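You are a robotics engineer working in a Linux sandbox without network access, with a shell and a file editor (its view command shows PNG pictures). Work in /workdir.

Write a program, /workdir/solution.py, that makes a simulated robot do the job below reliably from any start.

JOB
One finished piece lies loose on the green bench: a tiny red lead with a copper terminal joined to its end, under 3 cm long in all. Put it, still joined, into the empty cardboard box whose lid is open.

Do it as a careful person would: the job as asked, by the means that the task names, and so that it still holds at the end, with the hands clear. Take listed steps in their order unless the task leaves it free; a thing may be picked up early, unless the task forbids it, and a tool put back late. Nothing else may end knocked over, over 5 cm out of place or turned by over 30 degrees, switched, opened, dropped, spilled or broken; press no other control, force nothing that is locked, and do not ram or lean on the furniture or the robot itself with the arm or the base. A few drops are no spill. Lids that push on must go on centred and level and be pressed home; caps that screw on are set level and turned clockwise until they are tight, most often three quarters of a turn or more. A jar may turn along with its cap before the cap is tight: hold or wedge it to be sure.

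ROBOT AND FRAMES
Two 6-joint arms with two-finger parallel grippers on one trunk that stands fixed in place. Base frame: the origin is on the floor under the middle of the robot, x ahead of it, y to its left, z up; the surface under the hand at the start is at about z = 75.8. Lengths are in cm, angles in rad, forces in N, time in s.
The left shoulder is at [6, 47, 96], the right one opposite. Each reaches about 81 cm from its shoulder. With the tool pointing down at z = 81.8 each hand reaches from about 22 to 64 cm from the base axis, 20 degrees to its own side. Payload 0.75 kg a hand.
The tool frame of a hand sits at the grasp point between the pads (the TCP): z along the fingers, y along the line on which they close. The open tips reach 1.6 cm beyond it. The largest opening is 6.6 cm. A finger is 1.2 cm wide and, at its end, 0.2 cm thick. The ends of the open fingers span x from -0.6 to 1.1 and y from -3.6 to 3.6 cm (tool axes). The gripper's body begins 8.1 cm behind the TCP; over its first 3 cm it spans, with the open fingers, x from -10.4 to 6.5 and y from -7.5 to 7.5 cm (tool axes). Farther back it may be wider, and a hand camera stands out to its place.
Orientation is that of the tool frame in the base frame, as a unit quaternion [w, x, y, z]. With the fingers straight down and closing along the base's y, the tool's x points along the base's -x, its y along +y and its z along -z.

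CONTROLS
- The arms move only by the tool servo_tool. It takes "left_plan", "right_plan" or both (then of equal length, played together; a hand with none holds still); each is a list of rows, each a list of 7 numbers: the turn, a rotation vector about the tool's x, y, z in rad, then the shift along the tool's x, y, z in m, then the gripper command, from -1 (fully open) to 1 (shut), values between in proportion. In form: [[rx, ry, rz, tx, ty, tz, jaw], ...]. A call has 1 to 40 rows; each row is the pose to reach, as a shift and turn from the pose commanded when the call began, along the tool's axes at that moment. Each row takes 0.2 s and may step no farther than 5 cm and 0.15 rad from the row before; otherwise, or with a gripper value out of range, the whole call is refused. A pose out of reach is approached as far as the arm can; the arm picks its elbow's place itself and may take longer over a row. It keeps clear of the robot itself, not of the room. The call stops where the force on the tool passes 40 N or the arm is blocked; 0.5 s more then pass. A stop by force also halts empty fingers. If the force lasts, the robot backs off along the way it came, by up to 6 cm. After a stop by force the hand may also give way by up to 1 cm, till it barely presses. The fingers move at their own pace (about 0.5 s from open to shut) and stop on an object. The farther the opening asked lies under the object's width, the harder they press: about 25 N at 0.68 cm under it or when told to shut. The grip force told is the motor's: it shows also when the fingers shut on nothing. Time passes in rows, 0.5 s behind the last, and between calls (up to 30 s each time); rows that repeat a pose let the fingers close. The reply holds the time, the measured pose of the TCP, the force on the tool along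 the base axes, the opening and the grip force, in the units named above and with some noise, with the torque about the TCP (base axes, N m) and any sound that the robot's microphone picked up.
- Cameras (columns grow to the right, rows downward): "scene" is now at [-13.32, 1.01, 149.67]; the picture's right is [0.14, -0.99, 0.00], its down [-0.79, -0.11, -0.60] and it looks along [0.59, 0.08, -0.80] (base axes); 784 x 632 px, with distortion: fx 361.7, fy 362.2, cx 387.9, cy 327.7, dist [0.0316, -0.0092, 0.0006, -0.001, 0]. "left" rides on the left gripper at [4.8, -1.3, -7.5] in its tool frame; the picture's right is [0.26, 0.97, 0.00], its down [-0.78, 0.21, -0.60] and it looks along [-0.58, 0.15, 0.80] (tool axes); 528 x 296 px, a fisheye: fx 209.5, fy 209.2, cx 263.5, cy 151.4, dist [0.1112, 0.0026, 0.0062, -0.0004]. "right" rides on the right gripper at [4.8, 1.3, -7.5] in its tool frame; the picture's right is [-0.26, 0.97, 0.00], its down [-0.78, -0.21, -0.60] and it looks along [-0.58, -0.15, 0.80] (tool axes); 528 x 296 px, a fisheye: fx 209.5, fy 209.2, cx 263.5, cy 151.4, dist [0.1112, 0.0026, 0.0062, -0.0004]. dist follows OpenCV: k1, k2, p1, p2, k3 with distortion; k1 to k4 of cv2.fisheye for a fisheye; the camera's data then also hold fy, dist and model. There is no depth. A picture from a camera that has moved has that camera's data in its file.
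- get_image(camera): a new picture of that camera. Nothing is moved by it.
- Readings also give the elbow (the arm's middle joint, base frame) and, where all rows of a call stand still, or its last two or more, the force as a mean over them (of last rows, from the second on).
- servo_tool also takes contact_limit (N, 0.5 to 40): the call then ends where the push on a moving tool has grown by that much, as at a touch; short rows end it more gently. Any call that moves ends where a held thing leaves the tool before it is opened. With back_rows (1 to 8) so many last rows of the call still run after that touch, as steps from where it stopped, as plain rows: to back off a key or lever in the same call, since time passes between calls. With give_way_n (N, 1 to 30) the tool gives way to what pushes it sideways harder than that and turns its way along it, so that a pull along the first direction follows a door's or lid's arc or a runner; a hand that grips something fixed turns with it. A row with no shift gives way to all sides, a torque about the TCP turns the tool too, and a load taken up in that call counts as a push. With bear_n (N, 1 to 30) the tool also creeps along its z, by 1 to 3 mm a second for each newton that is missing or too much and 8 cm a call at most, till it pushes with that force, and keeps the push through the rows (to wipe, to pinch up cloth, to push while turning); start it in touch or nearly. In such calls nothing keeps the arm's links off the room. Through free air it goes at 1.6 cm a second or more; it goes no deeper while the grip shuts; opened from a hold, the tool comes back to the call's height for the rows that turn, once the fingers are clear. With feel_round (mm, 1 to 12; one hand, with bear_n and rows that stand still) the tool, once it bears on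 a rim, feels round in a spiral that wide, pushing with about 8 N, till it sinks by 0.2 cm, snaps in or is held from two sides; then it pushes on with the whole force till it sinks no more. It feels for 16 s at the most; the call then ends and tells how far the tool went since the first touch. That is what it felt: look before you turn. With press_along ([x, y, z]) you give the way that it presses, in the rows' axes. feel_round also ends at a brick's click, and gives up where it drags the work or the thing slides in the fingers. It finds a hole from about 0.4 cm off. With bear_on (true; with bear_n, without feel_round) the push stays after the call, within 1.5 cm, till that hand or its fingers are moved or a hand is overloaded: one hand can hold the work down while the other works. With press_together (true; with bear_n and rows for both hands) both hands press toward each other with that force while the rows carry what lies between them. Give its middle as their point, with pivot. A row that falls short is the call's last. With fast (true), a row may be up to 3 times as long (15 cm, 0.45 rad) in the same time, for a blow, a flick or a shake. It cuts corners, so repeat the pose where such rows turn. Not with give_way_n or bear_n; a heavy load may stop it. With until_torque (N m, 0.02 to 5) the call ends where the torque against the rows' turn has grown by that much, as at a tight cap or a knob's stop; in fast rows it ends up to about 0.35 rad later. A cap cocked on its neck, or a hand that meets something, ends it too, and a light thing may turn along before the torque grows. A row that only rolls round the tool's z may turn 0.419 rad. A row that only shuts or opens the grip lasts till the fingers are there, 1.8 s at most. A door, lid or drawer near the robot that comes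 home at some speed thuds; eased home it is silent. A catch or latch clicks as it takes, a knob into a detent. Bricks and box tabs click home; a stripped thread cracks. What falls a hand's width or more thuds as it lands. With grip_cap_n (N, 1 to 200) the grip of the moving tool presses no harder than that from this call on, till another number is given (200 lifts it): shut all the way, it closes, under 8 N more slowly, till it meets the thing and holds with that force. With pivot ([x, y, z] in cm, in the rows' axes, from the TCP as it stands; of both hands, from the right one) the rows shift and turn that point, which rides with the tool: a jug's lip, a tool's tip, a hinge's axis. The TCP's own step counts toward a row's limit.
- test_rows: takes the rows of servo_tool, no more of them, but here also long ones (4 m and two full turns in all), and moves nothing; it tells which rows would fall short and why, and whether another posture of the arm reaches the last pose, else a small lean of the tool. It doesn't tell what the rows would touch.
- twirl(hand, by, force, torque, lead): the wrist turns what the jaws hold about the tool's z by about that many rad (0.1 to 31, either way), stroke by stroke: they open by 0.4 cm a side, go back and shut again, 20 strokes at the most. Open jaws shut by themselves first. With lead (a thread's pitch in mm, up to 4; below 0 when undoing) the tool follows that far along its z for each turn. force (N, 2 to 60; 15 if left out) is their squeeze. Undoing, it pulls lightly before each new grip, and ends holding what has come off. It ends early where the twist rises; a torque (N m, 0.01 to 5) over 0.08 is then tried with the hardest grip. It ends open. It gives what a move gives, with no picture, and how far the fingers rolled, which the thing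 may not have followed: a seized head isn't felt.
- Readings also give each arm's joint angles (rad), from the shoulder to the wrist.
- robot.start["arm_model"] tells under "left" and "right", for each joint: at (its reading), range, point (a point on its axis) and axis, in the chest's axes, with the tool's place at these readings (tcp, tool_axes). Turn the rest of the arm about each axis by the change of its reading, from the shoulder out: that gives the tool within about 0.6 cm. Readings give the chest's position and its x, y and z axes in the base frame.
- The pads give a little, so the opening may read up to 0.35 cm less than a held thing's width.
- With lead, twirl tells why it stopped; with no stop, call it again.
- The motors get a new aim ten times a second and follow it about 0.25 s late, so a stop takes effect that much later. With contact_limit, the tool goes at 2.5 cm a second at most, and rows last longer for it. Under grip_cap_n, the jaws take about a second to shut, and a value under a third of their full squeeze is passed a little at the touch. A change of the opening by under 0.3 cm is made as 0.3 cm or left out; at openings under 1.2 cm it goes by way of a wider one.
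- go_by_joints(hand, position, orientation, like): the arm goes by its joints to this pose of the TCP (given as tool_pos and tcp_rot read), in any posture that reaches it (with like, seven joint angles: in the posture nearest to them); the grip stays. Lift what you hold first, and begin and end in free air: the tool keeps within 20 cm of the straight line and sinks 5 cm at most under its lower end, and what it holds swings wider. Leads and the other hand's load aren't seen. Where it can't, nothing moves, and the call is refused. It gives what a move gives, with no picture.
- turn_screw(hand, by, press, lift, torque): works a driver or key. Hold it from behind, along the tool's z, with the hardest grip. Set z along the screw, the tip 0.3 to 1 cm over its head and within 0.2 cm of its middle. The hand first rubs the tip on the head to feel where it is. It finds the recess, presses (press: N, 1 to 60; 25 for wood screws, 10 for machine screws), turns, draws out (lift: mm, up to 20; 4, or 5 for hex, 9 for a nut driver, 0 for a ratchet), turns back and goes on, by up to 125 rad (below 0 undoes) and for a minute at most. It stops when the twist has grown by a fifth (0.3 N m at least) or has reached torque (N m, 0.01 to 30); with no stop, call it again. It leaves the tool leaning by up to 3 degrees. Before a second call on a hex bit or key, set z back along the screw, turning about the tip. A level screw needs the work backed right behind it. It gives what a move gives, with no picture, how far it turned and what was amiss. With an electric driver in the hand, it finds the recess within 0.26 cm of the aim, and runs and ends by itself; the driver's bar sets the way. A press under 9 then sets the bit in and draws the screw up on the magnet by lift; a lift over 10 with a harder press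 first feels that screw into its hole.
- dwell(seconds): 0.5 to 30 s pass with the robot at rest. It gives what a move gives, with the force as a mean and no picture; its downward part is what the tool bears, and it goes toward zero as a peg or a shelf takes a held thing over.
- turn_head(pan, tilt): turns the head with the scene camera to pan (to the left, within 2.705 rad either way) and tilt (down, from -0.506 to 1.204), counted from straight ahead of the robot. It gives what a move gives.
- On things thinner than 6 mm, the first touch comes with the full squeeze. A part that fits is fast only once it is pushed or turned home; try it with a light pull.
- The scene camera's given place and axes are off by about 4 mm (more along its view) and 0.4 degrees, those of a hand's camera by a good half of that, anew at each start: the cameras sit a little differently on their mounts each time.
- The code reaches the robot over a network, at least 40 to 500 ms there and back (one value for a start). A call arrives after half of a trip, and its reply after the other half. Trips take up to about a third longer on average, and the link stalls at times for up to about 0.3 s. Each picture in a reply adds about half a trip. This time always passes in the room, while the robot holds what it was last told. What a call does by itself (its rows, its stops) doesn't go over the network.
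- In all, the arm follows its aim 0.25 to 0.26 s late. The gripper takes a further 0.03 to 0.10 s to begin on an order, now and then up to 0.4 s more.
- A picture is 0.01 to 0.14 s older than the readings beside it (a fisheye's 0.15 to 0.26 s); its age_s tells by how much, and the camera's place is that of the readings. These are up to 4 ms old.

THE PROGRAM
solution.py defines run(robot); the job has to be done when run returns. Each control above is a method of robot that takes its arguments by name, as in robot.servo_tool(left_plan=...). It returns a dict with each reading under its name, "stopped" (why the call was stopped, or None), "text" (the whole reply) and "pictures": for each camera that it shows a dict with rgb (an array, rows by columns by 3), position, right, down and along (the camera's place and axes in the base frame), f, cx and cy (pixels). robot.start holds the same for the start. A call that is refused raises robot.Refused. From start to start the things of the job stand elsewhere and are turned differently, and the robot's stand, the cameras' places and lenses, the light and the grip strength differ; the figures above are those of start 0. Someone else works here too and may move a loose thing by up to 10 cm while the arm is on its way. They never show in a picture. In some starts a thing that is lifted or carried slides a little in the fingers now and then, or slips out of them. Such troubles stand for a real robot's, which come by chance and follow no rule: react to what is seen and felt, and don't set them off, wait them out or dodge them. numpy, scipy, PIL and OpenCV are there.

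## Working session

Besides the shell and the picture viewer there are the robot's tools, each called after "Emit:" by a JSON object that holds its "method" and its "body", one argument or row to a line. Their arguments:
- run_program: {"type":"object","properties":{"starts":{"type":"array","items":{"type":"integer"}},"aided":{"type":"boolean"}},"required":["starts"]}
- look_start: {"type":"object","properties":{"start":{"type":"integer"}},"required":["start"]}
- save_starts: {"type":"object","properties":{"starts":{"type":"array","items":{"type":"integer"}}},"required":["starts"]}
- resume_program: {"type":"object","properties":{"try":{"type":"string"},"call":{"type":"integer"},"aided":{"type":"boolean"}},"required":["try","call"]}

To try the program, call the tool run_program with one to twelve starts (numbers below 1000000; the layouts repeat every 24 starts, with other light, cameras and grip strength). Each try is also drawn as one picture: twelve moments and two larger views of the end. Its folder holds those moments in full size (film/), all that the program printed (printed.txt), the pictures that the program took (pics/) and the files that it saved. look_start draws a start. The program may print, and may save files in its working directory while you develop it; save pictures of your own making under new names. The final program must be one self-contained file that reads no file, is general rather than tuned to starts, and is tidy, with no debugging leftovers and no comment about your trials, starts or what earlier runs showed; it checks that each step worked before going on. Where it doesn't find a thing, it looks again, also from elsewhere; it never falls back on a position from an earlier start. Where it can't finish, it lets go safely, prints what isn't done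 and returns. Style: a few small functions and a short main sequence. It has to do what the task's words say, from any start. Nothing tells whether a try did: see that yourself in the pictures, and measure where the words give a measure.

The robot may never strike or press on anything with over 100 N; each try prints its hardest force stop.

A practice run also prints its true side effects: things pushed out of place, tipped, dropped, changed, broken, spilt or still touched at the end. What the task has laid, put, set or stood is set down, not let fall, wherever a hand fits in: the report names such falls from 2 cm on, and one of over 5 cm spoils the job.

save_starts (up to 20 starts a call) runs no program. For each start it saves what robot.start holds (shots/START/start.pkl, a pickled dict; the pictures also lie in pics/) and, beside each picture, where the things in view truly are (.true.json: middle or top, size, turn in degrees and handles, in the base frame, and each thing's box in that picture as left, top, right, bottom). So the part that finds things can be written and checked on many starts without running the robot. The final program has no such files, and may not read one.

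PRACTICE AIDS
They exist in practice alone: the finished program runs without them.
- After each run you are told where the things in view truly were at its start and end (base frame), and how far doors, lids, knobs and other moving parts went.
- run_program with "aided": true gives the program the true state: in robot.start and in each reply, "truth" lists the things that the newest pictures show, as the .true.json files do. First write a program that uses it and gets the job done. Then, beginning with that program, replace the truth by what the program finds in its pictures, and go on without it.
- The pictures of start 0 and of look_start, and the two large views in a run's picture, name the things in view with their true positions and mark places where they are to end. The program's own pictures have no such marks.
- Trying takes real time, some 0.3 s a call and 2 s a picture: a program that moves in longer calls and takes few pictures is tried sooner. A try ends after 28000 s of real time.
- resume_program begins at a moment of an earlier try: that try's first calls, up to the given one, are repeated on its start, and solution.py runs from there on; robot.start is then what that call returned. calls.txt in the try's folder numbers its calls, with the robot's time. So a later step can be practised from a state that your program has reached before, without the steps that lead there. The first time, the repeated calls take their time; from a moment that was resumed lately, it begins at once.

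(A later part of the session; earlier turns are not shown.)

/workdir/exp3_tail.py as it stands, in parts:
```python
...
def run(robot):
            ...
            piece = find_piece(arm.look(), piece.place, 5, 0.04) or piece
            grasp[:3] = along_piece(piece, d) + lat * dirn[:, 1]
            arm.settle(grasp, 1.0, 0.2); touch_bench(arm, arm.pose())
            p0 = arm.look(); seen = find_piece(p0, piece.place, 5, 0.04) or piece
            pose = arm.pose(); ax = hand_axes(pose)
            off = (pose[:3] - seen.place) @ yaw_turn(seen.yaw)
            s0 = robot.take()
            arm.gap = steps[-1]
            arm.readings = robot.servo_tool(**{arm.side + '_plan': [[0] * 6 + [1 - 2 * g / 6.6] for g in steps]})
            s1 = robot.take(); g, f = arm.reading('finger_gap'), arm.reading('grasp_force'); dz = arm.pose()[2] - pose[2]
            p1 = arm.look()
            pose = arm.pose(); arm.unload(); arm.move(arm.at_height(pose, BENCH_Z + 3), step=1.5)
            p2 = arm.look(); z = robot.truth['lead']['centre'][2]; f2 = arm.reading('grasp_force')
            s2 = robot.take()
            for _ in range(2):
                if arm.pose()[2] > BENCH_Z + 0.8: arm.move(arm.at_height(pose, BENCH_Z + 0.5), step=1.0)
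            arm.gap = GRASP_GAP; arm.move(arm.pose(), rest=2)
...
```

Emit:
{"method": "run_program", "body": {
  "starts": [1,3,6,11,13],
  "aided": true
}}

```text
start 1: the program ran to its end; ended at 215 s after 203 calls; force stops 0; side effects: lead came off; picture: runs/017_start1/film.png
truly, at the start (base frame, cm): packing box middle [37.4, 8.5, 79.2], turned -6.0 degrees; packing box lid middle [39.0, 22.7, 86.4], turned to 150.0 degrees (shut 0.0, open 150.0); power bank middle [30.5, 32.0, 77.1], turned -98.0 degrees; earphone cord middle [41.1, 31.2, 76.1]; parts scale tare button middle [53.4, 0.5, 77.9], slid to -0.0 (shut 0.0, open 0.2); used blue glove middle [41.7, 42.0, 81.3]; teal scrap pail middle [41.4, 42.4, 81.3], turned -90.0 degrees; earphone middle [34.3, 41.2, 76.7], turned -85.0 degrees; parts scale middle [62.0, 6.0, 76.9], turned -90.0 degrees
truly, at the end (base frame, cm): packing box middle [37.4, 8.5, 79.2], turned -6.0 degrees; used blue glove middle [41.7, 42.0, 81.3]; packing box lid middle [39.0, 22.7, 86.4], turned to 150.0 degrees (shut 0.0, open 150.0); tea bottle cap middle [48.3, 55.7, 93.3], turned -162.0 degrees; power bank middle [30.5, 32.0, 77.1], turned -98.0 degrees; teal scrap pail middle [41.4, 42.4, 81.3], turned -90.0 degrees; earphone middle [34.3, 41.2, 76.7], turned -85.0 degrees; phone middle [35.6, 54.8, 76.4], turned -102.0 degrees; tea bottle middle [48.3, 55.7, 85.0], turned -162.0 degrees; earphone cord middle [41.1, 31.2, 76.1]
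truly, parts that move: packing box lid turns from 0 (shut) to 150 (open) degrees: 150 at the start, 150 to 150 on the way, 150 at the end; parts scale tare button slides from 0 (shut) to 2 (open) mm: -0 at the start, -0 to -0 on the way, -0 at the end
0 r at 0.85/0.10 skew -178 dip 17 side -0 to 0.15 gap 0.28 F 5/6 dz -0.01 z 79.3 |-|pop|snap|-
1 r at 0.76/-0.20 skew -177 dip 6 side -0 to 0.20 gap 0.31 F 4/4 dz 0.00 z 79.2 |-|-|-|-
2 r at 0.45/0.01 skew -174 dip 5 side -1 to 0.15 gap 0.30 F 6/6 dz 0.01 z 79.2 |-|-|-|-
3 r at 0.99/-0.15 skew 174 dip -0 side -0 to 0.15 gap 0.38 F 26/11 dz -0.00 z 79.0 |-|-|-|-
4 r at 0.99/0.23 skew -180 dip 17 side -0 to 0.20 gap 1.01 F 0/9 dz -0.01 z 79.2 |-|-|pop|-
5 r at 0.69/0.11 skew -173 dip 6 side -1 to 0.20 gap 0.23 F 26/26 dz 0.00 z 79.4 |-|-|-|-
6 r at 0.77/0.08 skew -178 dip 6 side -0 to 0.20 gap 0.23 F 26/26 dz 0.01 z 79.4 |-|-|-|-
7 r at 0.69/-0.09 skew -178 dip 17 side -1 to 0.20 gap 0.24 F 1/1 dz 0.02 z 76.2 |-|-|-|-
sep 1.5842979517754865
8 r at 0.38/0.03 skew -172 dip 0 side 0 to 0.15 gap 0.30 F 4/4 dz -0.01 z 79.1 |-|-|-|-
lost

start 3: the program ran to its end; ended at 264 s after 235 calls; force stops 0; side effects: none; picture: runs/017_start3/film.png
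truly, at the start (base frame, cm): joined copper terminal middle [32.0, -5.0, 76.3], turned 0.0 degrees; packing box middle [42.0, 6.4, 79.2], turned -171.0 degrees; packing box lid middle [44.2, -7.7, 86.4], turned to 150.0 degrees (shut 0.0, open 150.0); joined red lead middle [33.1, -4.9, 76.2], turned 0.0 degrees; parts scoop middle [61.0, -15.0, 77.6], turned 0.0 degrees; power bank middle [30.5, 37.0, 77.1], turned -98.0 degrees; parts scale tare button middle [53.4, 5.5, 77.9], slid to -0.0 (shut 0.0, open 0.2); earphone cord middle [41.1, 36.2, 76.1]; earphone jack middle [51.6, 30.0, 76.3], turned -90.0 degrees; used blue glove middle [41.7, 47.0, 81.3]; parts scale middle [62.0, 11.0, 76.9], turned -90.0 degrees; teal scrap pail middle [41.4, 47.4, 81.3], turned -90.0 degrees; earphone middle [34.3, 46.2, 76.7], turned -85.0 degrees
truly, at the end (base frame, cm): joined copper terminal middle [29.8, -1.2, 76.2], turned 93.0 degrees; packing box middle [42.0, 6.4, 79.2], turned -171.0 degrees; joined red lead middle [30.9, -1.0, 76.2], turned 93.0 degrees; packing box lid middle [44.2, -7.7, 86.4], turned to 150.0 degrees (shut 0.0, open 150.0); parts scale tare button middle [53.4, 5.5, 77.9], slid to -0.0 (shut 0.0, open 0.2); power bank middle [30.5, 37.0, 77.1], turned -98.0 degrees; used blue glove middle [41.7, 47.0, 81.3]; parts scoop middle [61.0, -15.0, 77.6], turned 0.0 degrees; teal scrap pail middle [41.4, 47.4, 81.3], turned -90.0 degrees; earphone middle [34.3, 46.2, 76.7], turned -85.0 degrees; parts scale middle [62.0, 11.0, 76.9], turned -90.0 degrees; tea bottle cap middle [48.3, 60.7, 93.3], turned -162.0 degrees; earphone cord middle [41.1, 36.2, 76.1]; earphone jack middle [51.6, 30.0, 76.3], turned -90.0 degrees; phone middle [35.6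, 59.8, 76.4], turned -102.0 degrees; tea bottle middle [48.3, 60.7, 85.0], turned -162.0 degrees
truly, parts that move: packing box lid turns from 0 (shut) to 150 (open) degrees: 150 at the start, 150 to 150 on the way, 150 at the end; parts scale tare button slides from 0 (shut) to 2 (open) mm: -0 at the start, -0 to -0 on the way, -0 at the end
0 r at 1.43/-0.24 skew -174 dip 10 side -3 to 0.20 gap 0.28 F 5/5 dz -0.03 z 79.2 |-|-|-|-
1 r at 0.26/-0.24 skew -170 dip 11 side -4 to 0.20 gap 0.24 F 33/33 dz -0.00 z 79.1 |-|-|-|-
2 r at 0.40/-0.16 skew 169 dip 6 side 0 to 0.15 gap 0.28 F 7/7 dz -0.00 z 79.3 |-|-|-|-
3 r at 0.94/-0.48 skew -176 dip 11 side -2 to 0.15 gap 0.28 F 7/6 dz -0.00 z 79.3 |-|pop|-|snap
4 r at 0.16/0.02 skew -177 dip 11 side -1 to 0.20 gap 0.32 F 5/4 dz -0.00 z 79.3 |-|-|-|-
5 r at 0.38/-0.06 skew 178 dip 6 side -0 to 0.20 gap 0.32 F 6/5 dz 0.03 z 79.1 |-|-|-|-
6 r at 0.74/-0.37 skew 172 dip -0 side 0 to 0.15 gap 0.80 F 0/6 dz -0.00 z 79.2 |-|-|-|-
7 r at 0.88/-0.32 skew -180 dip 11 side 0 to 0.15 gap 0.28 F 7/8 dz -0.04 z 79.1 |-|-|-|pop,snap
8 r at 0.04/-0.05 skew 177 dip 0 side 0 to 0.20 gap 0.32 F 4/4 dz -0.00 z 79.1 |-|-|-|-
9 r at 0.82/-0.40 skew 177 dip 6 side 1 to 0.20 gap 0.32 F 6/6 dz -0.02 z 79.3 |-|-|-|-
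10 r at 0.48/-0.33 skew 176 dip 17 side 2 to 0.20 gap 0.28 F 5/2 dz -0.01 z 79.1 |-|-|pop|snap
11 r at 0.36/-0.48 skew 176 dip -0 side 0 to 0.20 gap 0.28 F 5/4 dz -0.00 z 78.9 |-|-|-|-

start 6: the program ran to its end; ended at 292 s after 253 calls; force stops 0; side effects: none; picture: runs/017_start6/film.png
truly, at the start (base frame, cm): packing box middle [53.0, 1.9, 79.2], turned -35.0 degrees; packing box lid middle [61.1, 13.6, 86.4], turned to 150.0 degrees (shut 0.0, open 150.0)
truly, at the end (base frame, cm): joined copper terminal middle [45.8, -6.7, 76.2], turned -32.0 degrees; packing box middle [53.0, 1.9, 79.2], turned -35.0 degrees; joined red lead middle [46.9, -7.3, 76.2], turned -112.0 degrees; parts scale tare button middle [66.4, -16.2, 77.9], slid to -0.0 (shut 0.0, open 0.2); packing box lid middle [61.1, 13.6, 86.4], turned to 150.0 degrees (shut 0.0, open 150.0); parts scoop middle [57.3, -36.1, 77.6], turned -45.0 degrees; parts scale middle [76.4, -18.4, 76.9], turned -135.0 degrees; earphone cord middle [79.4, 14.2, 76.1]; power bank middle [72.5, 22.3, 77.1], turned -143.0 degrees
truly, parts that move: packing box lid turns from 0 (shut) to 150 (open) degrees: 150 at the start, 150 to 150 on the way, 150 at the end; parts scale tare button slides from 0 (shut) to 2 (open) mm: -0 at the start, -0 to -0 on the way, -0 at the end
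0 r at 0.36/-0.32 skew -178 dip -6 side 2 to 0.15 gap 0.30 F 5/6 dz -0.05 z 78.9 |-|-|-|-
1 r at 0.41/0.00 skew -175 dip 5 side 2 to 0.20 gap 0.36 F 2/4 dz -0.03 z 78.6 |-|-|-|-
2 r at 0.97/0.12 skew -178 dip -0 side 2 to 0.15 gap 0.34 F 4/6 dz -0.01 z 78.7 |-|-|-|-
3 r at 0.35/-0.06 skew 174 dip 6 side 2 to 0.20 gap 0.38 F 2/4 dz -0.02 z 78.6 |-|-|pop|-
4 r at 0.53/-0.28 skew -175 dip -6 side 3 to 0.20 gap 0.30 F 5/5 dz -0.03 z 78.4 |-|-|-|-
5 r at 0.71/-0.14 skew -171 dip 6 side 3 to 0.20 gap 0.30 F 4/4 dz -0.00 z 78.3 |-|-|-|-
6 r at 0.53/0.02 skew -179 dip 6 side 5 to 0.20 gap 0.30 F 5/4 dz -0.07 z 79.1 |-|-|-|-
7 r at 0.51/0.12 skew -180 dip 6 side 4 to 0.20 gap 0.30 F 5/5 dz -0.05 z 78.8 |-|-|-|-
8 r at 0.03/-0.16 skew 179 dip -5 side 3 to 0.20 gap 0.32 F 2/27 dz -0.05 z 78.2 |-|-|-|-
9 r at 1.07/0.13 skew 178 dip 5 side 4 to 0.15 gap 0.27 F 5/6 dz -0.04 z 78.6 |-|-|-|-
10 r at 1.15/-0.33 skew 178 dip 6 side 5 to 0.15 gap 0.29 F 4/5 dz -0.04 z 78.8 |-|-|-|-
11 r at 0.25/-0.28 skew -178 dip 6 side 5 to 0.20 gap 0.30 F 4/4 dz -0.04 z 78.7 |-|-|-|-

start 11: the program ran to its end; ended at 253 s after 241 calls; force stops 0; side effects: none; picture: runs/017_start11/film.png
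truly, at the start (base frame, cm): joined copper terminal middle [32.0, -15.0, 76.3], turned 0.0 degrees; packing box middle [34.4, 13.2, 79.2], turned -88.0 degrees; packing box lid middle [48.7, 13.6, 86.4], turned to 150.0 degrees (shut 0.0, open 150.0); power bank middle [30.5, 27.0, 77.1], turned -98.0 degrees; earphone cord middle [41.1, 26.2, 76.1]; joined red lead middle [33.1, -14.9, 76.2], turned 0.0 degrees; used blue glove middle [41.7, 37.0, 81.3]; teal scrap pail middle [41.4, 37.4, 81.3], turned -90.0 degrees; earphone middle [34.3, 36.2, 76.7], turned -85.0 degrees; parts scale tare button middle [53.4, -4.5, 77.9], slid to -0.0 (shut 0.0, open 0.2); parts scale middle [62.0, 1.0, 76.9], turned -90.0 degrees; tea bottle cap middle [48.3, 50.7, 93.3], turned -162.0 degrees; tea bottle middle [48.3, 50.7, 85.0], turned -162.0 degrees
truly, at the end (base frame, cm): joined copper terminal middle [33.1, -10.9, 76.1], turned -107.0 degrees; packing box middle [34.4, 13.2, 79.2], turned -88.0 degrees; joined red lead middle [34.2, -11.3, 76.2], turned -111.0 degrees; parts scale tare button middle [53.4, -4.5, 77.9], slid to -0.0 (shut 0.0, open 0.2); packing box lid middle [48.7, 13.6, 86.4], turned to 150.0 degrees (shut 0.0, open 150.0); tea bottle cap middle [48.3, 50.7, 93.3], turned -162.0 degrees; parts scoop middle [61.0, -25.0, 77.6], turned 0.0 degrees; parts scale middle [62.0, 1.0, 76.9], turned -90.0 degrees; used blue glove middle [41.7, 37.0, 81.3]; teal scrap pail middle [41.4, 37.4, 81.3], turned -90.0 degrees; earphone middle [34.3, 36.2, 76.7], turned -85.0 degrees; phone middle [35.6, 49.8, 76.4], turned -102.0 degrees; power bank middle [30.5, 27.0, 77.1], turned -98.0 degrees; tea bottle middle [48.3, 50.7, 85.0], turned -162.0 degrees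; earphone cord middle [41.1, 26.2, 76.1]; nipper handle middle [32.9, 68.3, 76.5], turned to -0.0 degrees (shut 0.0, open 13.0)
truly, parts that move: packing box lid turns from 0 (shut) to 150 (open) degrees: 150 at the start, 150 to 150 on the way, 150 at the end; parts scale tare button slides from 0 (shut) to 2 (open) mm: -0 at the start, -0 to -0 on the way, -0 at the end; nipper handle turns from 0 (shut) to 13 (open) degrees: -0 at the start, -0 to -0 on the way, -0 at the end
0 r at 0.50/-0.20 skew 174 dip -0 side 0 to 0.20 gap 0.28 F 5/7 dz -0.00 z 79.0 |-|-|-|-
1 r at 0.77/-0.20 skew -178 dip -0 side -0 to 0.15 gap 0.30 F 8/8 dz 0.01 z 78.9 |-|-|-|-
2 r at 0.39/-0.14 skew 173 dip 11 side 1 to 0.15 gap 0.30 F 8/8 dz 0.00 z 79.2 |-|-|-|-
3 r at 0.76/-0.07 skew 174 dip 0 side 0 to 0.20 gap 0.30 F 4/4 dz -0.01 z 78.9 |-|-|-|-
4 r at 0.27/0.17 skew -173 dip -0 side -1 to 0.20 gap 0.30 F 5/5 dz -0.01 z 79.1 |-|-|-|-
5 r at 0.41/0.06 skew 177 dip 11 side 1 to 0.20 gap 0.25 F 33/4 dz -0.00 z 79.0 |-|-|pop|STOP  the held thing left the tool; the commanded pose 
6 r at 0.82/0.15 skew 175 dip -0 side -0 to 0.20 gap 0.30 F 6/6 dz 0.01 z 79.1 |-|-|-|-
7 r at 0.64/0.23 skew -172 dip 6 side -1 to 0.20 gap 0.30 F 4/4 dz -0.01 z 78.9 |-|-|-|-
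8 r at 0.48/-0.04 skew 178 dip 6 side 0 to 0.15 gap 0.30 F 6/6 dz 0.00 z 79.0 |-|-|-|-
9 r at 0.27/0.02 skew 175 dip -6 side -0 to 0.20 gap 0.30 F 4/4 dz 0.02 z 78.8 |-|-|-|-
10 r at 0.96/-0.19 skew -177 dip 11 side -0 to 0.15 gap 0.30 F 7/7 dz 0.01 z 79.0 |-|-|-|-
11 r at 0.54/0.06 skew -169 dip -0 side 0 to 0.15 gap 0.30 F 8/8 dz 0.02 z 79.0 |-|-|-|-

start 13: the program ran to its end; ended at 289 s after 236 calls; force stops 0; side effects: none; picture: runs/017_start13/film.png
truly, at the start (base frame, cm): joined copper terminal middle [32.0, -15.0, 76.3], turned 0.0 degrees; packing box middle [36.6, -2.8, 79.2], turned 94.0 degrees; packing box lid middle [22.3, -3.7, 86.4], turned to 150.0 degrees (shut 0.0, open 150.0); parts scale tare button middle [53.4, -4.5, 77.9], slid to -0.0 (shut 0.0, open 0.2); power bank middle [30.5, 27.0, 77.1], turned -98.0 degrees; earphone jack middle [51.6, 20.0, 76.3], turned -90.0 degrees; joined red lead middle [33.1, -14.9, 76.2], turned 0.0 degrees; earphone cord middle [41.1, 26.2, 76.1]; parts scale middle [62.0, 1.0, 76.9], turned -90.0 degrees; parts scoop middle [61.0, -25.0, 77.6], turned 0.0 degrees; used blue glove middle [41.7, 37.0, 81.3]; teal scrap pail middle [41.4, 37.4, 81.3], turned -90.0 degrees; earphone middle [34.3, 36.2, 76.7], turned -85.0 degrees
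truly, at the end (base frame, cm): joined copper terminal middle [32.6, -13.0, 76.1], turned -102.0 degrees; packing box middle [36.6, -2.8, 79.2], turned 94.0 degrees; joined red lead middle [33.8, -13.3, 76.2], turned -106.0 degrees; packing box lid middle [22.3, -3.7, 86.4], turned to 150.0 degrees (shut 0.0, open 150.0); parts scale tare button middle [53.4, -4.5, 77.9], slid to -0.0 (shut 0.0, open 0.2); tea bottle cap middle [48.3, 50.7, 93.3], turned -162.0 degrees; parts scoop middle [61.0, -25.0, 77.6], turned 0.0 degrees; used blue glove middle [41.7, 37.0, 81.3]; parts scale middle [62.0, 1.0, 76.9], turned -90.0 degrees; teal scrap pail middle [41.4, 37.4, 81.3], turned -90.0 degrees; earphone middle [34.3, 36.2, 76.7], turned -85.0 degrees; power bank middle [30.5, 27.0, 77.1], turned -98.0 degrees; phone middle [35.6, 49.8, 76.4], turned -102.0 degrees; tea bottle middle [48.3, 50.7, 85.0], turned -162.0 degrees; earphone jack middle [51.6, 20.0, 76.3], turned -90.0 degrees; earphone cord middle [41.1, 26.2, 76.1]
truly, parts that move: packing box lid turns from 0 (shut) to 150 (open) degrees: 150 at the start, 150 to 150 on the way, 150 at the end; parts scale tare button slides from 0 (shut) to 2 (open) mm: -0 at the start, -0 to -0 on the way, -0 at the end; nipper handle turns from 0 (shut) to 13 (open) degrees: -0 at the start, -0 to -0 on the way, -0 at the end
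0 r at 1.22/0.16 skew -179 dip 6 side 1 to 0.15 gap 0.29 F 8/8 dz -0.01 z 79.4 |-|-|-|-
1 r at 0.67/-0.31 skew 177 dip 6 side 1 to 0.20 gap 0.29 F 5/5 dz -0.03 z 79.4 |-|-|-|-
2 r at 0.80/-0.24 skew 172 dip 12 side 3 to 0.20 gap 0.29 F 6/6 dz -0.02 z 79.3 |-|-|pop|-
3 r at 0.43/-0.16 skew -179 dip 6 side 1 to 0.15 gap 0.79 F 0/6 dz -0.03 z 79.3 |-|-|-|-
4 r at 1.02/0.29 skew -178 dip 6 side 1 to 0.15 gap 0.29 F 7/8 dz -0.01 z 79.1 |-|-|-|-
5 r at 0.32/-0.26 skew 179 dip -0 side 1 to 0.15 gap 0.29 F 9/8 dz -0.00 z 79.2 |-|-|-|-
6 r at 1.16/0.14 skew -175 dip 5 side 1 to 0.15 gap 0.29 F 8/8 dz -0.02 z 79.0 |-|-|-|-
7 r at 0.46/-0.24 skew -176 dip 6 side 1 to 0.20 gap 1.01 F 0/5 dz -0.00 z 79.1 |-|-|-|-
8 r at 0.74/-0.25 skew 178 dip -5 side 2 to 0.20 gap 0.31 F 3/4 dz -0.02 z 79.0 |-|-|-|-
9 r at 0.31/-0.23 skew -171 dip 6 side 2 to 0.15 gap 0.29 F 6/6 dz 0.01 z 79.2 |-|-|-|-
10 r at 0.83/-0.33 skew -176 dip -6 side 3 to 0.20 gap 0.24 F 34/34 dz -0.02 z 79.0 |-|-|-|-
11 r at 0.91/0.41 skew -173 dip -6 side 4 to 0.15 gap 0.41 F 10/11 dz -0.02 z 78.9 |-|-|-|-
```

```bash
cd /workdir && cat > plan1.py <<'EOF'

SEED = 1
def PLAN(rng):
    return [(rng.uniform(1.25, 1.75), (1.15, 0.65, 0.2, 0.2), rng.uniform(-0.3, 0.3), rng.uniform(-0.15, 0.15), rng.choice([0, 0, 0.1, 0.2, 0.3, -0.1])) for i in range(12)]
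EOF
sed -i "s/for g in steps\]})/for g in steps]}, grip_cap_n=8)/" exp3_tail.py
cat core.py exp3_tail.py plan1.py > solution.py; python3 -c "import solution"
```

```text
(no output)
```

Emit:
{"method": "run_program", "body": {
  "starts": [1,3,6,11,13],
  "aided": true
}}

```text
start 1: the program ran to its end; ended at 196 s after 192 calls; force stops 0; side effects: terminal on the floor; lead on the floor; picture: runs/018_start1/film.png
truly, at the start (base frame, cm): packing box middle [37.4, 8.5, 79.2], turned -6.0 degrees; packing box lid middle [39.0, 22.7, 86.4], turned to 150.0 degrees (shut 0.0, open 150.0); power bank middle [30.5, 32.0, 77.1], turned -98.0 degrees; earphone cord middle [41.1, 31.2, 76.1]; parts scale tare button middle [53.4, 0.5, 77.9], slid to -0.0 (shut 0.0, open 0.2); used blue glove middle [41.7, 42.0, 81.3]; teal scrap pail middle [41.4, 42.4, 81.3], turned -90.0 degrees; earphone middle [34.3, 41.2, 76.7], turned -85.0 degrees; parts scale middle [62.0, 6.0, 76.9], turned -90.0 degrees
truly, at the end (base frame, cm): packing box middle [37.4, 8.5, 79.2], turned -6.0 degrees; used blue glove middle [41.7, 42.0, 81.3]; packing box lid middle [39.0, 22.7, 86.4], turned to 150.0 degrees (shut 0.0, open 150.0); tea bottle cap middle [48.3, 55.7, 93.3], turned -162.0 degrees; power bank middle [30.5, 32.0, 77.1], turned -98.0 degrees; teal scrap pail middle [41.4, 42.4, 81.3], turned -90.0 degrees; earphone middle [34.3, 41.2, 76.7], turned -85.0 degrees; phone middle [35.6, 54.8, 76.4], turned -102.0 degrees; tea bottle middle [48.3, 55.7, 85.0], turned -162.0 degrees; earphone cord middle [41.1, 31.2, 76.1]
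truly, parts that move: packing box lid turns from 0 (shut) to 150 (open) degrees: 150 at the start, 150 to 150 on the way, 150 at the end; parts scale tare button slides from 0 (shut) to 2 (open) mm: -0 at the start, -0 to -0 on the way, -0 at the end
0 r at 1.37/0.08 skew 172 dip 0 side 0 to 0.20 gap 0.29 F 4/4 dz -0.00 z 79.1 |-|-|-|-
1 r at 1.39/-0.12 skew -179 dip 0 side 0 to 0.20 gap 0.29 F 3/3 dz -0.01 z 79.1 |-|-|-|-
2 r at 1.70/-0.10 skew -179 dip 0 side -0 to 0.20 gap 0.24 F 17/16 dz 0.03 z 78.9 |-|-|-|-
3 r at 1.31/0.14 skew -175 dip 17 side -2 to 0.20 gap 0.25 F 14/14 dz -0.01 z 79.3 |-|-|-|-
4 r at 1.25/-0.20 skew 174 dip -0 side 0 to 0.20 gap 0.46 F 4/4 dz 0.00 z 79.1 |-|-|-|-
5 r at 1.62/0.05 skew 177 dip 11 side 1 to 0.20 gap 0.23 F 26/26 dz -0.01 z 79.2 |-|-|-|-
6 r at 1.18/0.15 skew -178 dip 0 side -0 to 0.20 gap 0.26 F 26/3 dz 0.02 z 79.0 |-|-|-|-
7 r at 1.11/0.45 skew -178 dip 6 side -0 to 0.20 gap 0.28 F 11/11 dz 0.01 z 79.2 |-|pop|snap|-
8 r at 1.53/0.32 skew -172 dip 11 side -2 to 0.20 gap 0.22 F 0/0 dz -0.02 z 76.2 |-|thud|-|-
sep 108.40890184851058
lost

start 3: the program ran to its end; ended at 271 s after 244 calls; force stops 0; side effects: none; picture: runs/018_start3/film.png
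truly, at the start (base frame, cm): joined copper terminal middle [32.0, -5.0, 76.3], turned 0.0 degrees; packing box middle [42.0, 6.4, 79.2], turned -171.0 degrees; packing box lid middle [44.2, -7.7, 86.4], turned to 150.0 degrees (shut 0.0, open 150.0); joined red lead middle [33.1, -4.9, 76.2], turned 0.0 degrees; parts scoop middle [61.0, -15.0, 77.6], turned 0.0 degrees; power bank middle [30.5, 37.0, 77.1], turned -98.0 degrees; parts scale tare button middle [53.4, 5.5, 77.9], slid to -0.0 (shut 0.0, open 0.2); earphone cord middle [41.1, 36.2, 76.1]; earphone jack middle [51.6, 30.0, 76.3], turned -90.0 degrees; used blue glove middle [41.7, 47.0, 81.3]; parts scale middle [62.0, 11.0, 76.9], turned -90.0 degrees; teal scrap pail middle [41.4, 47.4, 81.3], turned -90.0 degrees; earphone middle [34.3, 46.2, 76.7], turned -85.0 degrees
truly, at the end (base frame, cm): joined copper terminal middle [32.2, -3.2, 76.2], turned -80.0 degrees; packing box middle [42.0, 6.4, 79.2], turned -171.0 degrees; joined red lead middle [33.2, -2.9, 76.2], turned 99.0 degrees; packing box lid middle [44.2, -7.7, 86.4], turned to 150.0 degrees (shut 0.0, open 150.0); parts scale tare button middle [53.4, 5.5, 77.9], slid to -0.0 (shut 0.0, open 0.2); parts scoop middle [61.0, -15.0, 77.6], turned 0.0 degrees; power bank middle [30.5, 37.0, 77.1], turned -98.0 degrees; used blue glove middle [41.7, 47.0, 81.3]; teal scrap pail middle [41.4, 47.4, 81.3], turned -90.0 degrees; earphone middle [34.3, 46.2, 76.7], turned -85.0 degrees; parts scale middle [62.0, 11.0, 76.9], turned -90.0 degrees; earphone cord middle [41.1, 36.2, 76.1]; phone middle [35.6, 59.8, 76.4], turned -102.0 degrees; earphone jack middle [51.6, 30.0, 76.3], turned -90.0 degrees; tea bottle middle [48.3, 60.7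, 85.0], turned -162.0 degrees
truly, parts that move: packing box lid turns from 0 (shut) to 150 (open) degrees: 150 at the start, 150 to 150 on the way, 150 at the end; parts scale tare button slides from 0 (shut) to 2 (open) mm: -0 at the start, -0 to -0 on the way, -0 at the end
0 r at 1.48/-0.10 skew -175 dip 11 side -2 to 0.20 gap 0.20 F 33/33 dz -0.02 z 79.1 |-|STOP  the held thing left the tool; the commanded pose |-|-
1 r at 1.68/0.18 skew 177 dip 11 side -1 to 0.20 gap 0.20 F 33/33 dz 0.01 z 79.3 |-|-|-|STOP  the held thing left the tool; the commanded pose 
2 r at 1.28/-0.06 skew -173 dip 12 side -3 to 0.20 gap 0.24 F 13/13 dz -0.02 z 79.4 |-|-|-|-
3 r at 1.69/-0.06 skew 178 dip 5 side -1 to 0.20 gap 0.24 F 27/27 dz -0.01 z 79.4 |-|-|-|-
4 r at 1.71/-0.27 skew 178 dip 6 side -0 to 0.20 gap 0.32 F 1/33 dz -0.02 z 79.3 |-|-|-|-
5 r at 1.50/-0.27 skew -176 dip 6 side -1 to 0.20 gap 0.28 F 5/5 dz -0.02 z 79.4 |-|-|-|-
6 r at 1.56/0.24 skew 166 dip 0 side -1 to 0.20 gap 0.24 F 33/33 dz -0.01 z 78.9 |-|-|-|STOP  the held thing left the tool; the commanded pose 
7 r at 1.47/0.39 skew 179 dip 5 side -1 to 0.20 gap 0.24 F 33/33 dz 0.01 z 79.1 |-|-|-|-
8 r at 1.59/0.22 skew 174 dip 17 side 2 to 0.20 gap 0.24 F 17/18 dz -0.05 z 79.7 |-|-|-|-
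9 r at 1.62/0.38 skew -179 dip 5 side -2 to 0.20 gap 0.28 F 5/5 dz -0.04 z 78.9 |-|-|-|-
10 r at 1.75/0.22 skew -173 dip 11 side -2 to 0.20 gap 0.24 F 14/14 dz -0.04 z 79.1 |-|-|-|-
11 r at 1.43/0.38 skew 177 dip 6 side 0 to 0.20 gap 0.24 F 16/17 dz 0.00 z 79.1 |-|-|-|-

start 6: the program ran to its end; ended at 165 s after 124 calls; force stops 0; side effects: lead was pushed out of place; lead came off; picture: runs/018_start6/film.png
truly, at the start (base frame, cm): packing box middle [53.0, 1.9, 79.2], turned -35.0 degrees; packing box lid middle [61.1, 13.6, 86.4], turned to 150.0 degrees (shut 0.0, open 150.0)
truly, at the end (base frame, cm): packing box middle [53.0, 1.9, 79.2], turned -35.0 degrees; joined red lead middle [46.7, -7.5, 76.2], turned -129.0 degrees; packing box lid middle [61.1, 13.6, 86.4], turned to 150.0 degrees (shut 0.0, open 150.0); parts scoop middle [57.3, -36.1, 77.6], turned -45.0 degrees; parts scale middle [76.4, -18.4, 76.9], turned -135.0 degrees
truly, parts that move: packing box lid turns from 0 (shut) to 150 (open) degrees: 150 at the start, 150 to 150 on the way, 150 at the end; parts scale tare button slides from 0 (shut) to 2 (open) mm: -0 at the start, -0 to -0 on the way, -0 at the end
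0 r at 1.24/-0.29 skew -173 dip -0 side 2 to 0.20 gap 0.29 F 4/5 dz 0.00 z 78.3 |-|-|-|-
1 r at 1.56/0.08 skew -179 dip 6 side 2 to 0.20 gap 0.27 F 12/12 dz 0.01 z 78.5 |-|-|-|-
2 r at 1.69/0.04 skew -165 dip 11 side -0 to 0.20 gap 0.23 F 27/27 dz -0.04 z 76.2 |-|-|-|-
3 r at 1.87/-0.32 skew 178 dip 17 side 2 to 0.20 gap 0.30 F 5/0 dz 0.02 z 76.2 |-|-|STOP  the held thing left the tool; the commanded pose |-
4 r at 1.25/-0.24 skew 180 dip 7 side 5 to 0.20 gap 0.44 F 9/9 dz -0.05 z 76.2 |-|pop|-|-
sep 2.1118712081942896

start 11: the program ran to its end; ended at 175 s after 163 calls; force stops 0; side effects: lead came off; picture: runs/018_start11/film.png
truly, at the start (base frame, cm): joined copper terminal middle [32.0, -15.0, 76.3], turned 0.0 degrees; packing box middle [34.4, 13.2, 79.2], turned -88.0 degrees; packing box lid middle [48.7, 13.6, 86.4], turned to 150.0 degrees (shut 0.0, open 150.0); power bank middle [30.5, 27.0, 77.1], turned -98.0 degrees; earphone cord middle [41.1, 26.2, 76.1]; joined red lead middle [33.1, -14.9, 76.2], turned 0.0 degrees; used blue glove middle [41.7, 37.0, 81.3]; teal scrap pail middle [41.4, 37.4, 81.3], turned -90.0 degrees; earphone middle [34.3, 36.2, 76.7], turned -85.0 degrees; parts scale tare button middle [53.4, -4.5, 77.9], slid to -0.0 (shut 0.0, open 0.2); parts scale middle [62.0, 1.0, 76.9], turned -90.0 degrees; tea bottle cap middle [48.3, 50.7, 93.3], turned -162.0 degrees; tea bottle middle [48.3, 50.7, 85.0], turned -162.0 degrees
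truly, at the end (base frame, cm): joined copper terminal middle [33.5, -13.6, 76.2], turned -18.0 degrees; packing box middle [34.4, 13.2, 79.2], turned -88.0 degrees; tea bottle cap middle [48.3, 50.7, 93.3], turned -162.0 degrees; used blue glove middle [41.7, 37.0, 81.3]; teal scrap pail middle [41.4, 37.4, 81.3], turned -90.0 degrees; earphone middle [34.3, 36.2, 76.7], turned -85.0 degrees; phone middle [35.6, 49.8, 76.4], turned -102.0 degrees; power bank middle [30.5, 27.0, 77.1], turned -98.0 degrees; tea bottle middle [48.3, 50.7, 85.0], turned -162.0 degrees; earphone cord middle [41.1, 26.2, 76.1]; joined red lead middle [35.0, -14.0, 76.2], turned -98.0 degrees; nipper handle middle [32.9, 68.3, 76.5], turned to -0.0 degrees (shut 0.0, open 13.0); packing box lid middle [48.7, 13.6, 86.4], turned to 150.0 degrees (shut 0.0, open 150.0); blue wire nippers middle [33.4, 72.0, 76.5], turned -90.0 degrees
truly, parts that move: packing box lid turns from 0 (shut) to 150 (open) degrees: 150 at the start, 150 to 150 on the way, 150 at the end; parts scale tare button slides from 0 (shut) to 2 (open) mm: -0 at the start, -0 to -0 on the way, -0 at the end; nipper handle turns from 0 (shut) to 13 (open) degrees: -0 at the start, -0 to -0 on the way, -0 at the end
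0 r at 1.40/0.13 skew -174 dip 0 side 0 to 0.20 gap 0.30 F 5/4 dz 0.03 z 79.2 |-|-|-|-
1 r at 1.30/-0.07 skew -179 dip -0 side 0 to 0.20 gap 0.30 F 5/0 dz 0.01 z 79.0 |-|-|-|-
2 r at 1.55/0.27 skew 171 dip 11 side 1 to 0.20 gap 0.25 F 16/16 dz -0.05 z 79.2 |-|-|-|-
3 r at 1.19/0.09 skew 174 dip -6 side -1 to 0.20 gap 0.28 F 12/12 dz 0.01 z 76.2 |-|pop|-|-
4 r at 1.35/-0.20 skew -171 dip 0 side 0 to 0.20 gap 0.35 F 2/3 dz -0.02 z 79.1 |-|-|-|-
5 r at 1.73/-0.33 skew 178 dip -0 side 0 to 0.20 gap 0.28 F 6/0 dz 0.01 z 79.0 |-|-|-|-
6 r at 1.61/0.02 skew 177 dip 11 side 0 to 0.20 gap 0.28 F 12/12 dz 0.02 z 76.2 |-|-|-|-
sep 1.5524174696260025
lost

start 13: the program ran to its end; ended at 280 s after 226 calls; force stops 0; side effects: terminal on the floor; lead on the floor; lead was pushed out of place; lead came off; picture: runs/018_start13/film.png
truly, at the start (base frame, cm): joined copper terminal middle [32.0, -15.0, 76.3], turned 0.0 degrees; packing box middle [36.6, -2.8, 79.2], turned 94.0 degrees; packing box lid middle [22.3, -3.7, 86.4], turned to 150.0 degrees (shut 0.0, open 150.0); parts scale tare button middle [53.4, -4.5, 77.9], slid to -0.0 (shut 0.0, open 0.2); power bank middle [30.5, 27.0, 77.1], turned -98.0 degrees; earphone jack middle [51.6, 20.0, 76.3], turned -90.0 degrees; joined red lead middle [33.1, -14.9, 76.2], turned 0.0 degrees; earphone cord middle [41.1, 26.2, 76.1]; parts scale middle [62.0, 1.0, 76.9], turned -90.0 degrees; parts scoop middle [61.0, -25.0, 77.6], turned 0.0 degrees; used blue glove middle [41.7, 37.0, 81.3]; teal scrap pail middle [41.4, 37.4, 81.3], turned -90.0 degrees; earphone middle [34.3, 36.2, 76.7], turned -85.0 degrees
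truly, at the end (base frame, cm): joined copper terminal middle [42.2, -39.9, 0.1], turned -42.0 degrees; packing box middle [36.6, -2.8, 79.2], turned 94.0 degrees; tea bottle cap middle [48.3, 50.7, 93.3], turned -162.0 degrees; used blue glove middle [41.7, 37.0, 81.3]; teal scrap pail middle [41.4, 37.4, 81.3], turned -90.0 degrees; earphone middle [34.3, 36.2, 76.7], turned -85.0 degrees; power bank middle [30.5, 27.0, 77.1], turned -98.0 degrees; phone middle [35.6, 49.8, 76.4], turned -102.0 degrees; tea bottle middle [48.3, 50.7, 85.0], turned -162.0 degrees; earphone cord middle [41.1, 26.2, 76.1]; nipper handle middle [32.9, 68.3, 76.5], turned to -0.0 degrees (shut 0.0, open 13.0); packing box lid middle [22.3, -3.7, 86.4], turned to 150.0 degrees (shut 0.0, open 150.0)
truly, parts that move: packing box lid turns from 0 (shut) to 150 (open) degrees: 150 at the start, 150 to 150 on the way, 150 at the end; parts scale tare button slides from 0 (shut) to 2 (open) mm: -0 at the start, -0 to -0 on the way, -0 at the end; nipper handle turns from 0 (shut) to 13 (open) degrees: -0 at the start, -0 to -0 on the way, -0 at the end
0 r at 1.06/-0.23 skew 180 dip -6 side 1 to 0.20 gap 0.29 F 6/6 dz 0.01 z 79.1 |-|-|-|-
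1 r at 1.57/0.48 skew 180 dip 5 side 1 to 0.20 gap 0.26 F 13/12 dz -0.01 z 79.2 |-|-|-|-
2 r at 1.30/-0.13 skew -171 dip 0 side 1 to 0.20 gap 0.26 F 16/16 dz -0.03 z 79.3 |-|-|-|-
3 r at 1.91/0.17 skew -178 dip -0 side 1 to 0.20 gap 0.17 F 0/0 dz 0.00 z 76.2 |-|-|-|-
4 r at 1.48/0.11 skew 3 dip 17 side 3 to 0.20 gap 0.22 F 33/33 dz -0.03 z 77.9 |-|-|STOP  the held thing left the tool; the commanded pose |-
5 r at 1.28/0.17 skew 6 dip 11 side 3 to 0.20 gap 0.24 F 14/14 dz 0.00 z 78.8 |-|-|pop,snap|-
6 r at 1.69/-0.08 skew 2 dip -6 side 2 to 0.20 gap 0.24 F 33/33 dz -0.00 z 79.3 |-|-|-|-
7 r at 1.36/0.17 skew -1 dip 5 side 2 to 0.20 gap 0.24 F 22/22 dz -0.01 z 78.9 |-|-|-|-
8 r at 1.55/0.09 skew -4 dip 6 side 1 to 0.20 gap 0.26 F 11/33 dz -0.01 z 77.3 |-|-|STOP  the held thing left the tool; the commanded pose |-
9 r at 1.87/-0.23 skew -8 dip -6 side 2 to 0.20 gap 0.22 F 0/0 dz 0.01 z 76.2 |-|pop, thud, thud, thud|-|-
sep 80.5738170871903
lost
```

```bash
cd /workdir && cat > plan1.py <<'EOF'

SEED = 2
def PLAN(rng):
    return [(rng.uniform(-0.65, -0.3), (1.15, 0.7, 0, 0, 0), rng.uniform(-0.3, 0.3), rng.uniform(-0.12, 0.12), rng.uniform(0.36, 0.52)) for i in range(12)]
EOF
cat core.py exp3_tail.py plan1.py > solution.py; python3 -c "import solution"
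```

```text
(no output)
```

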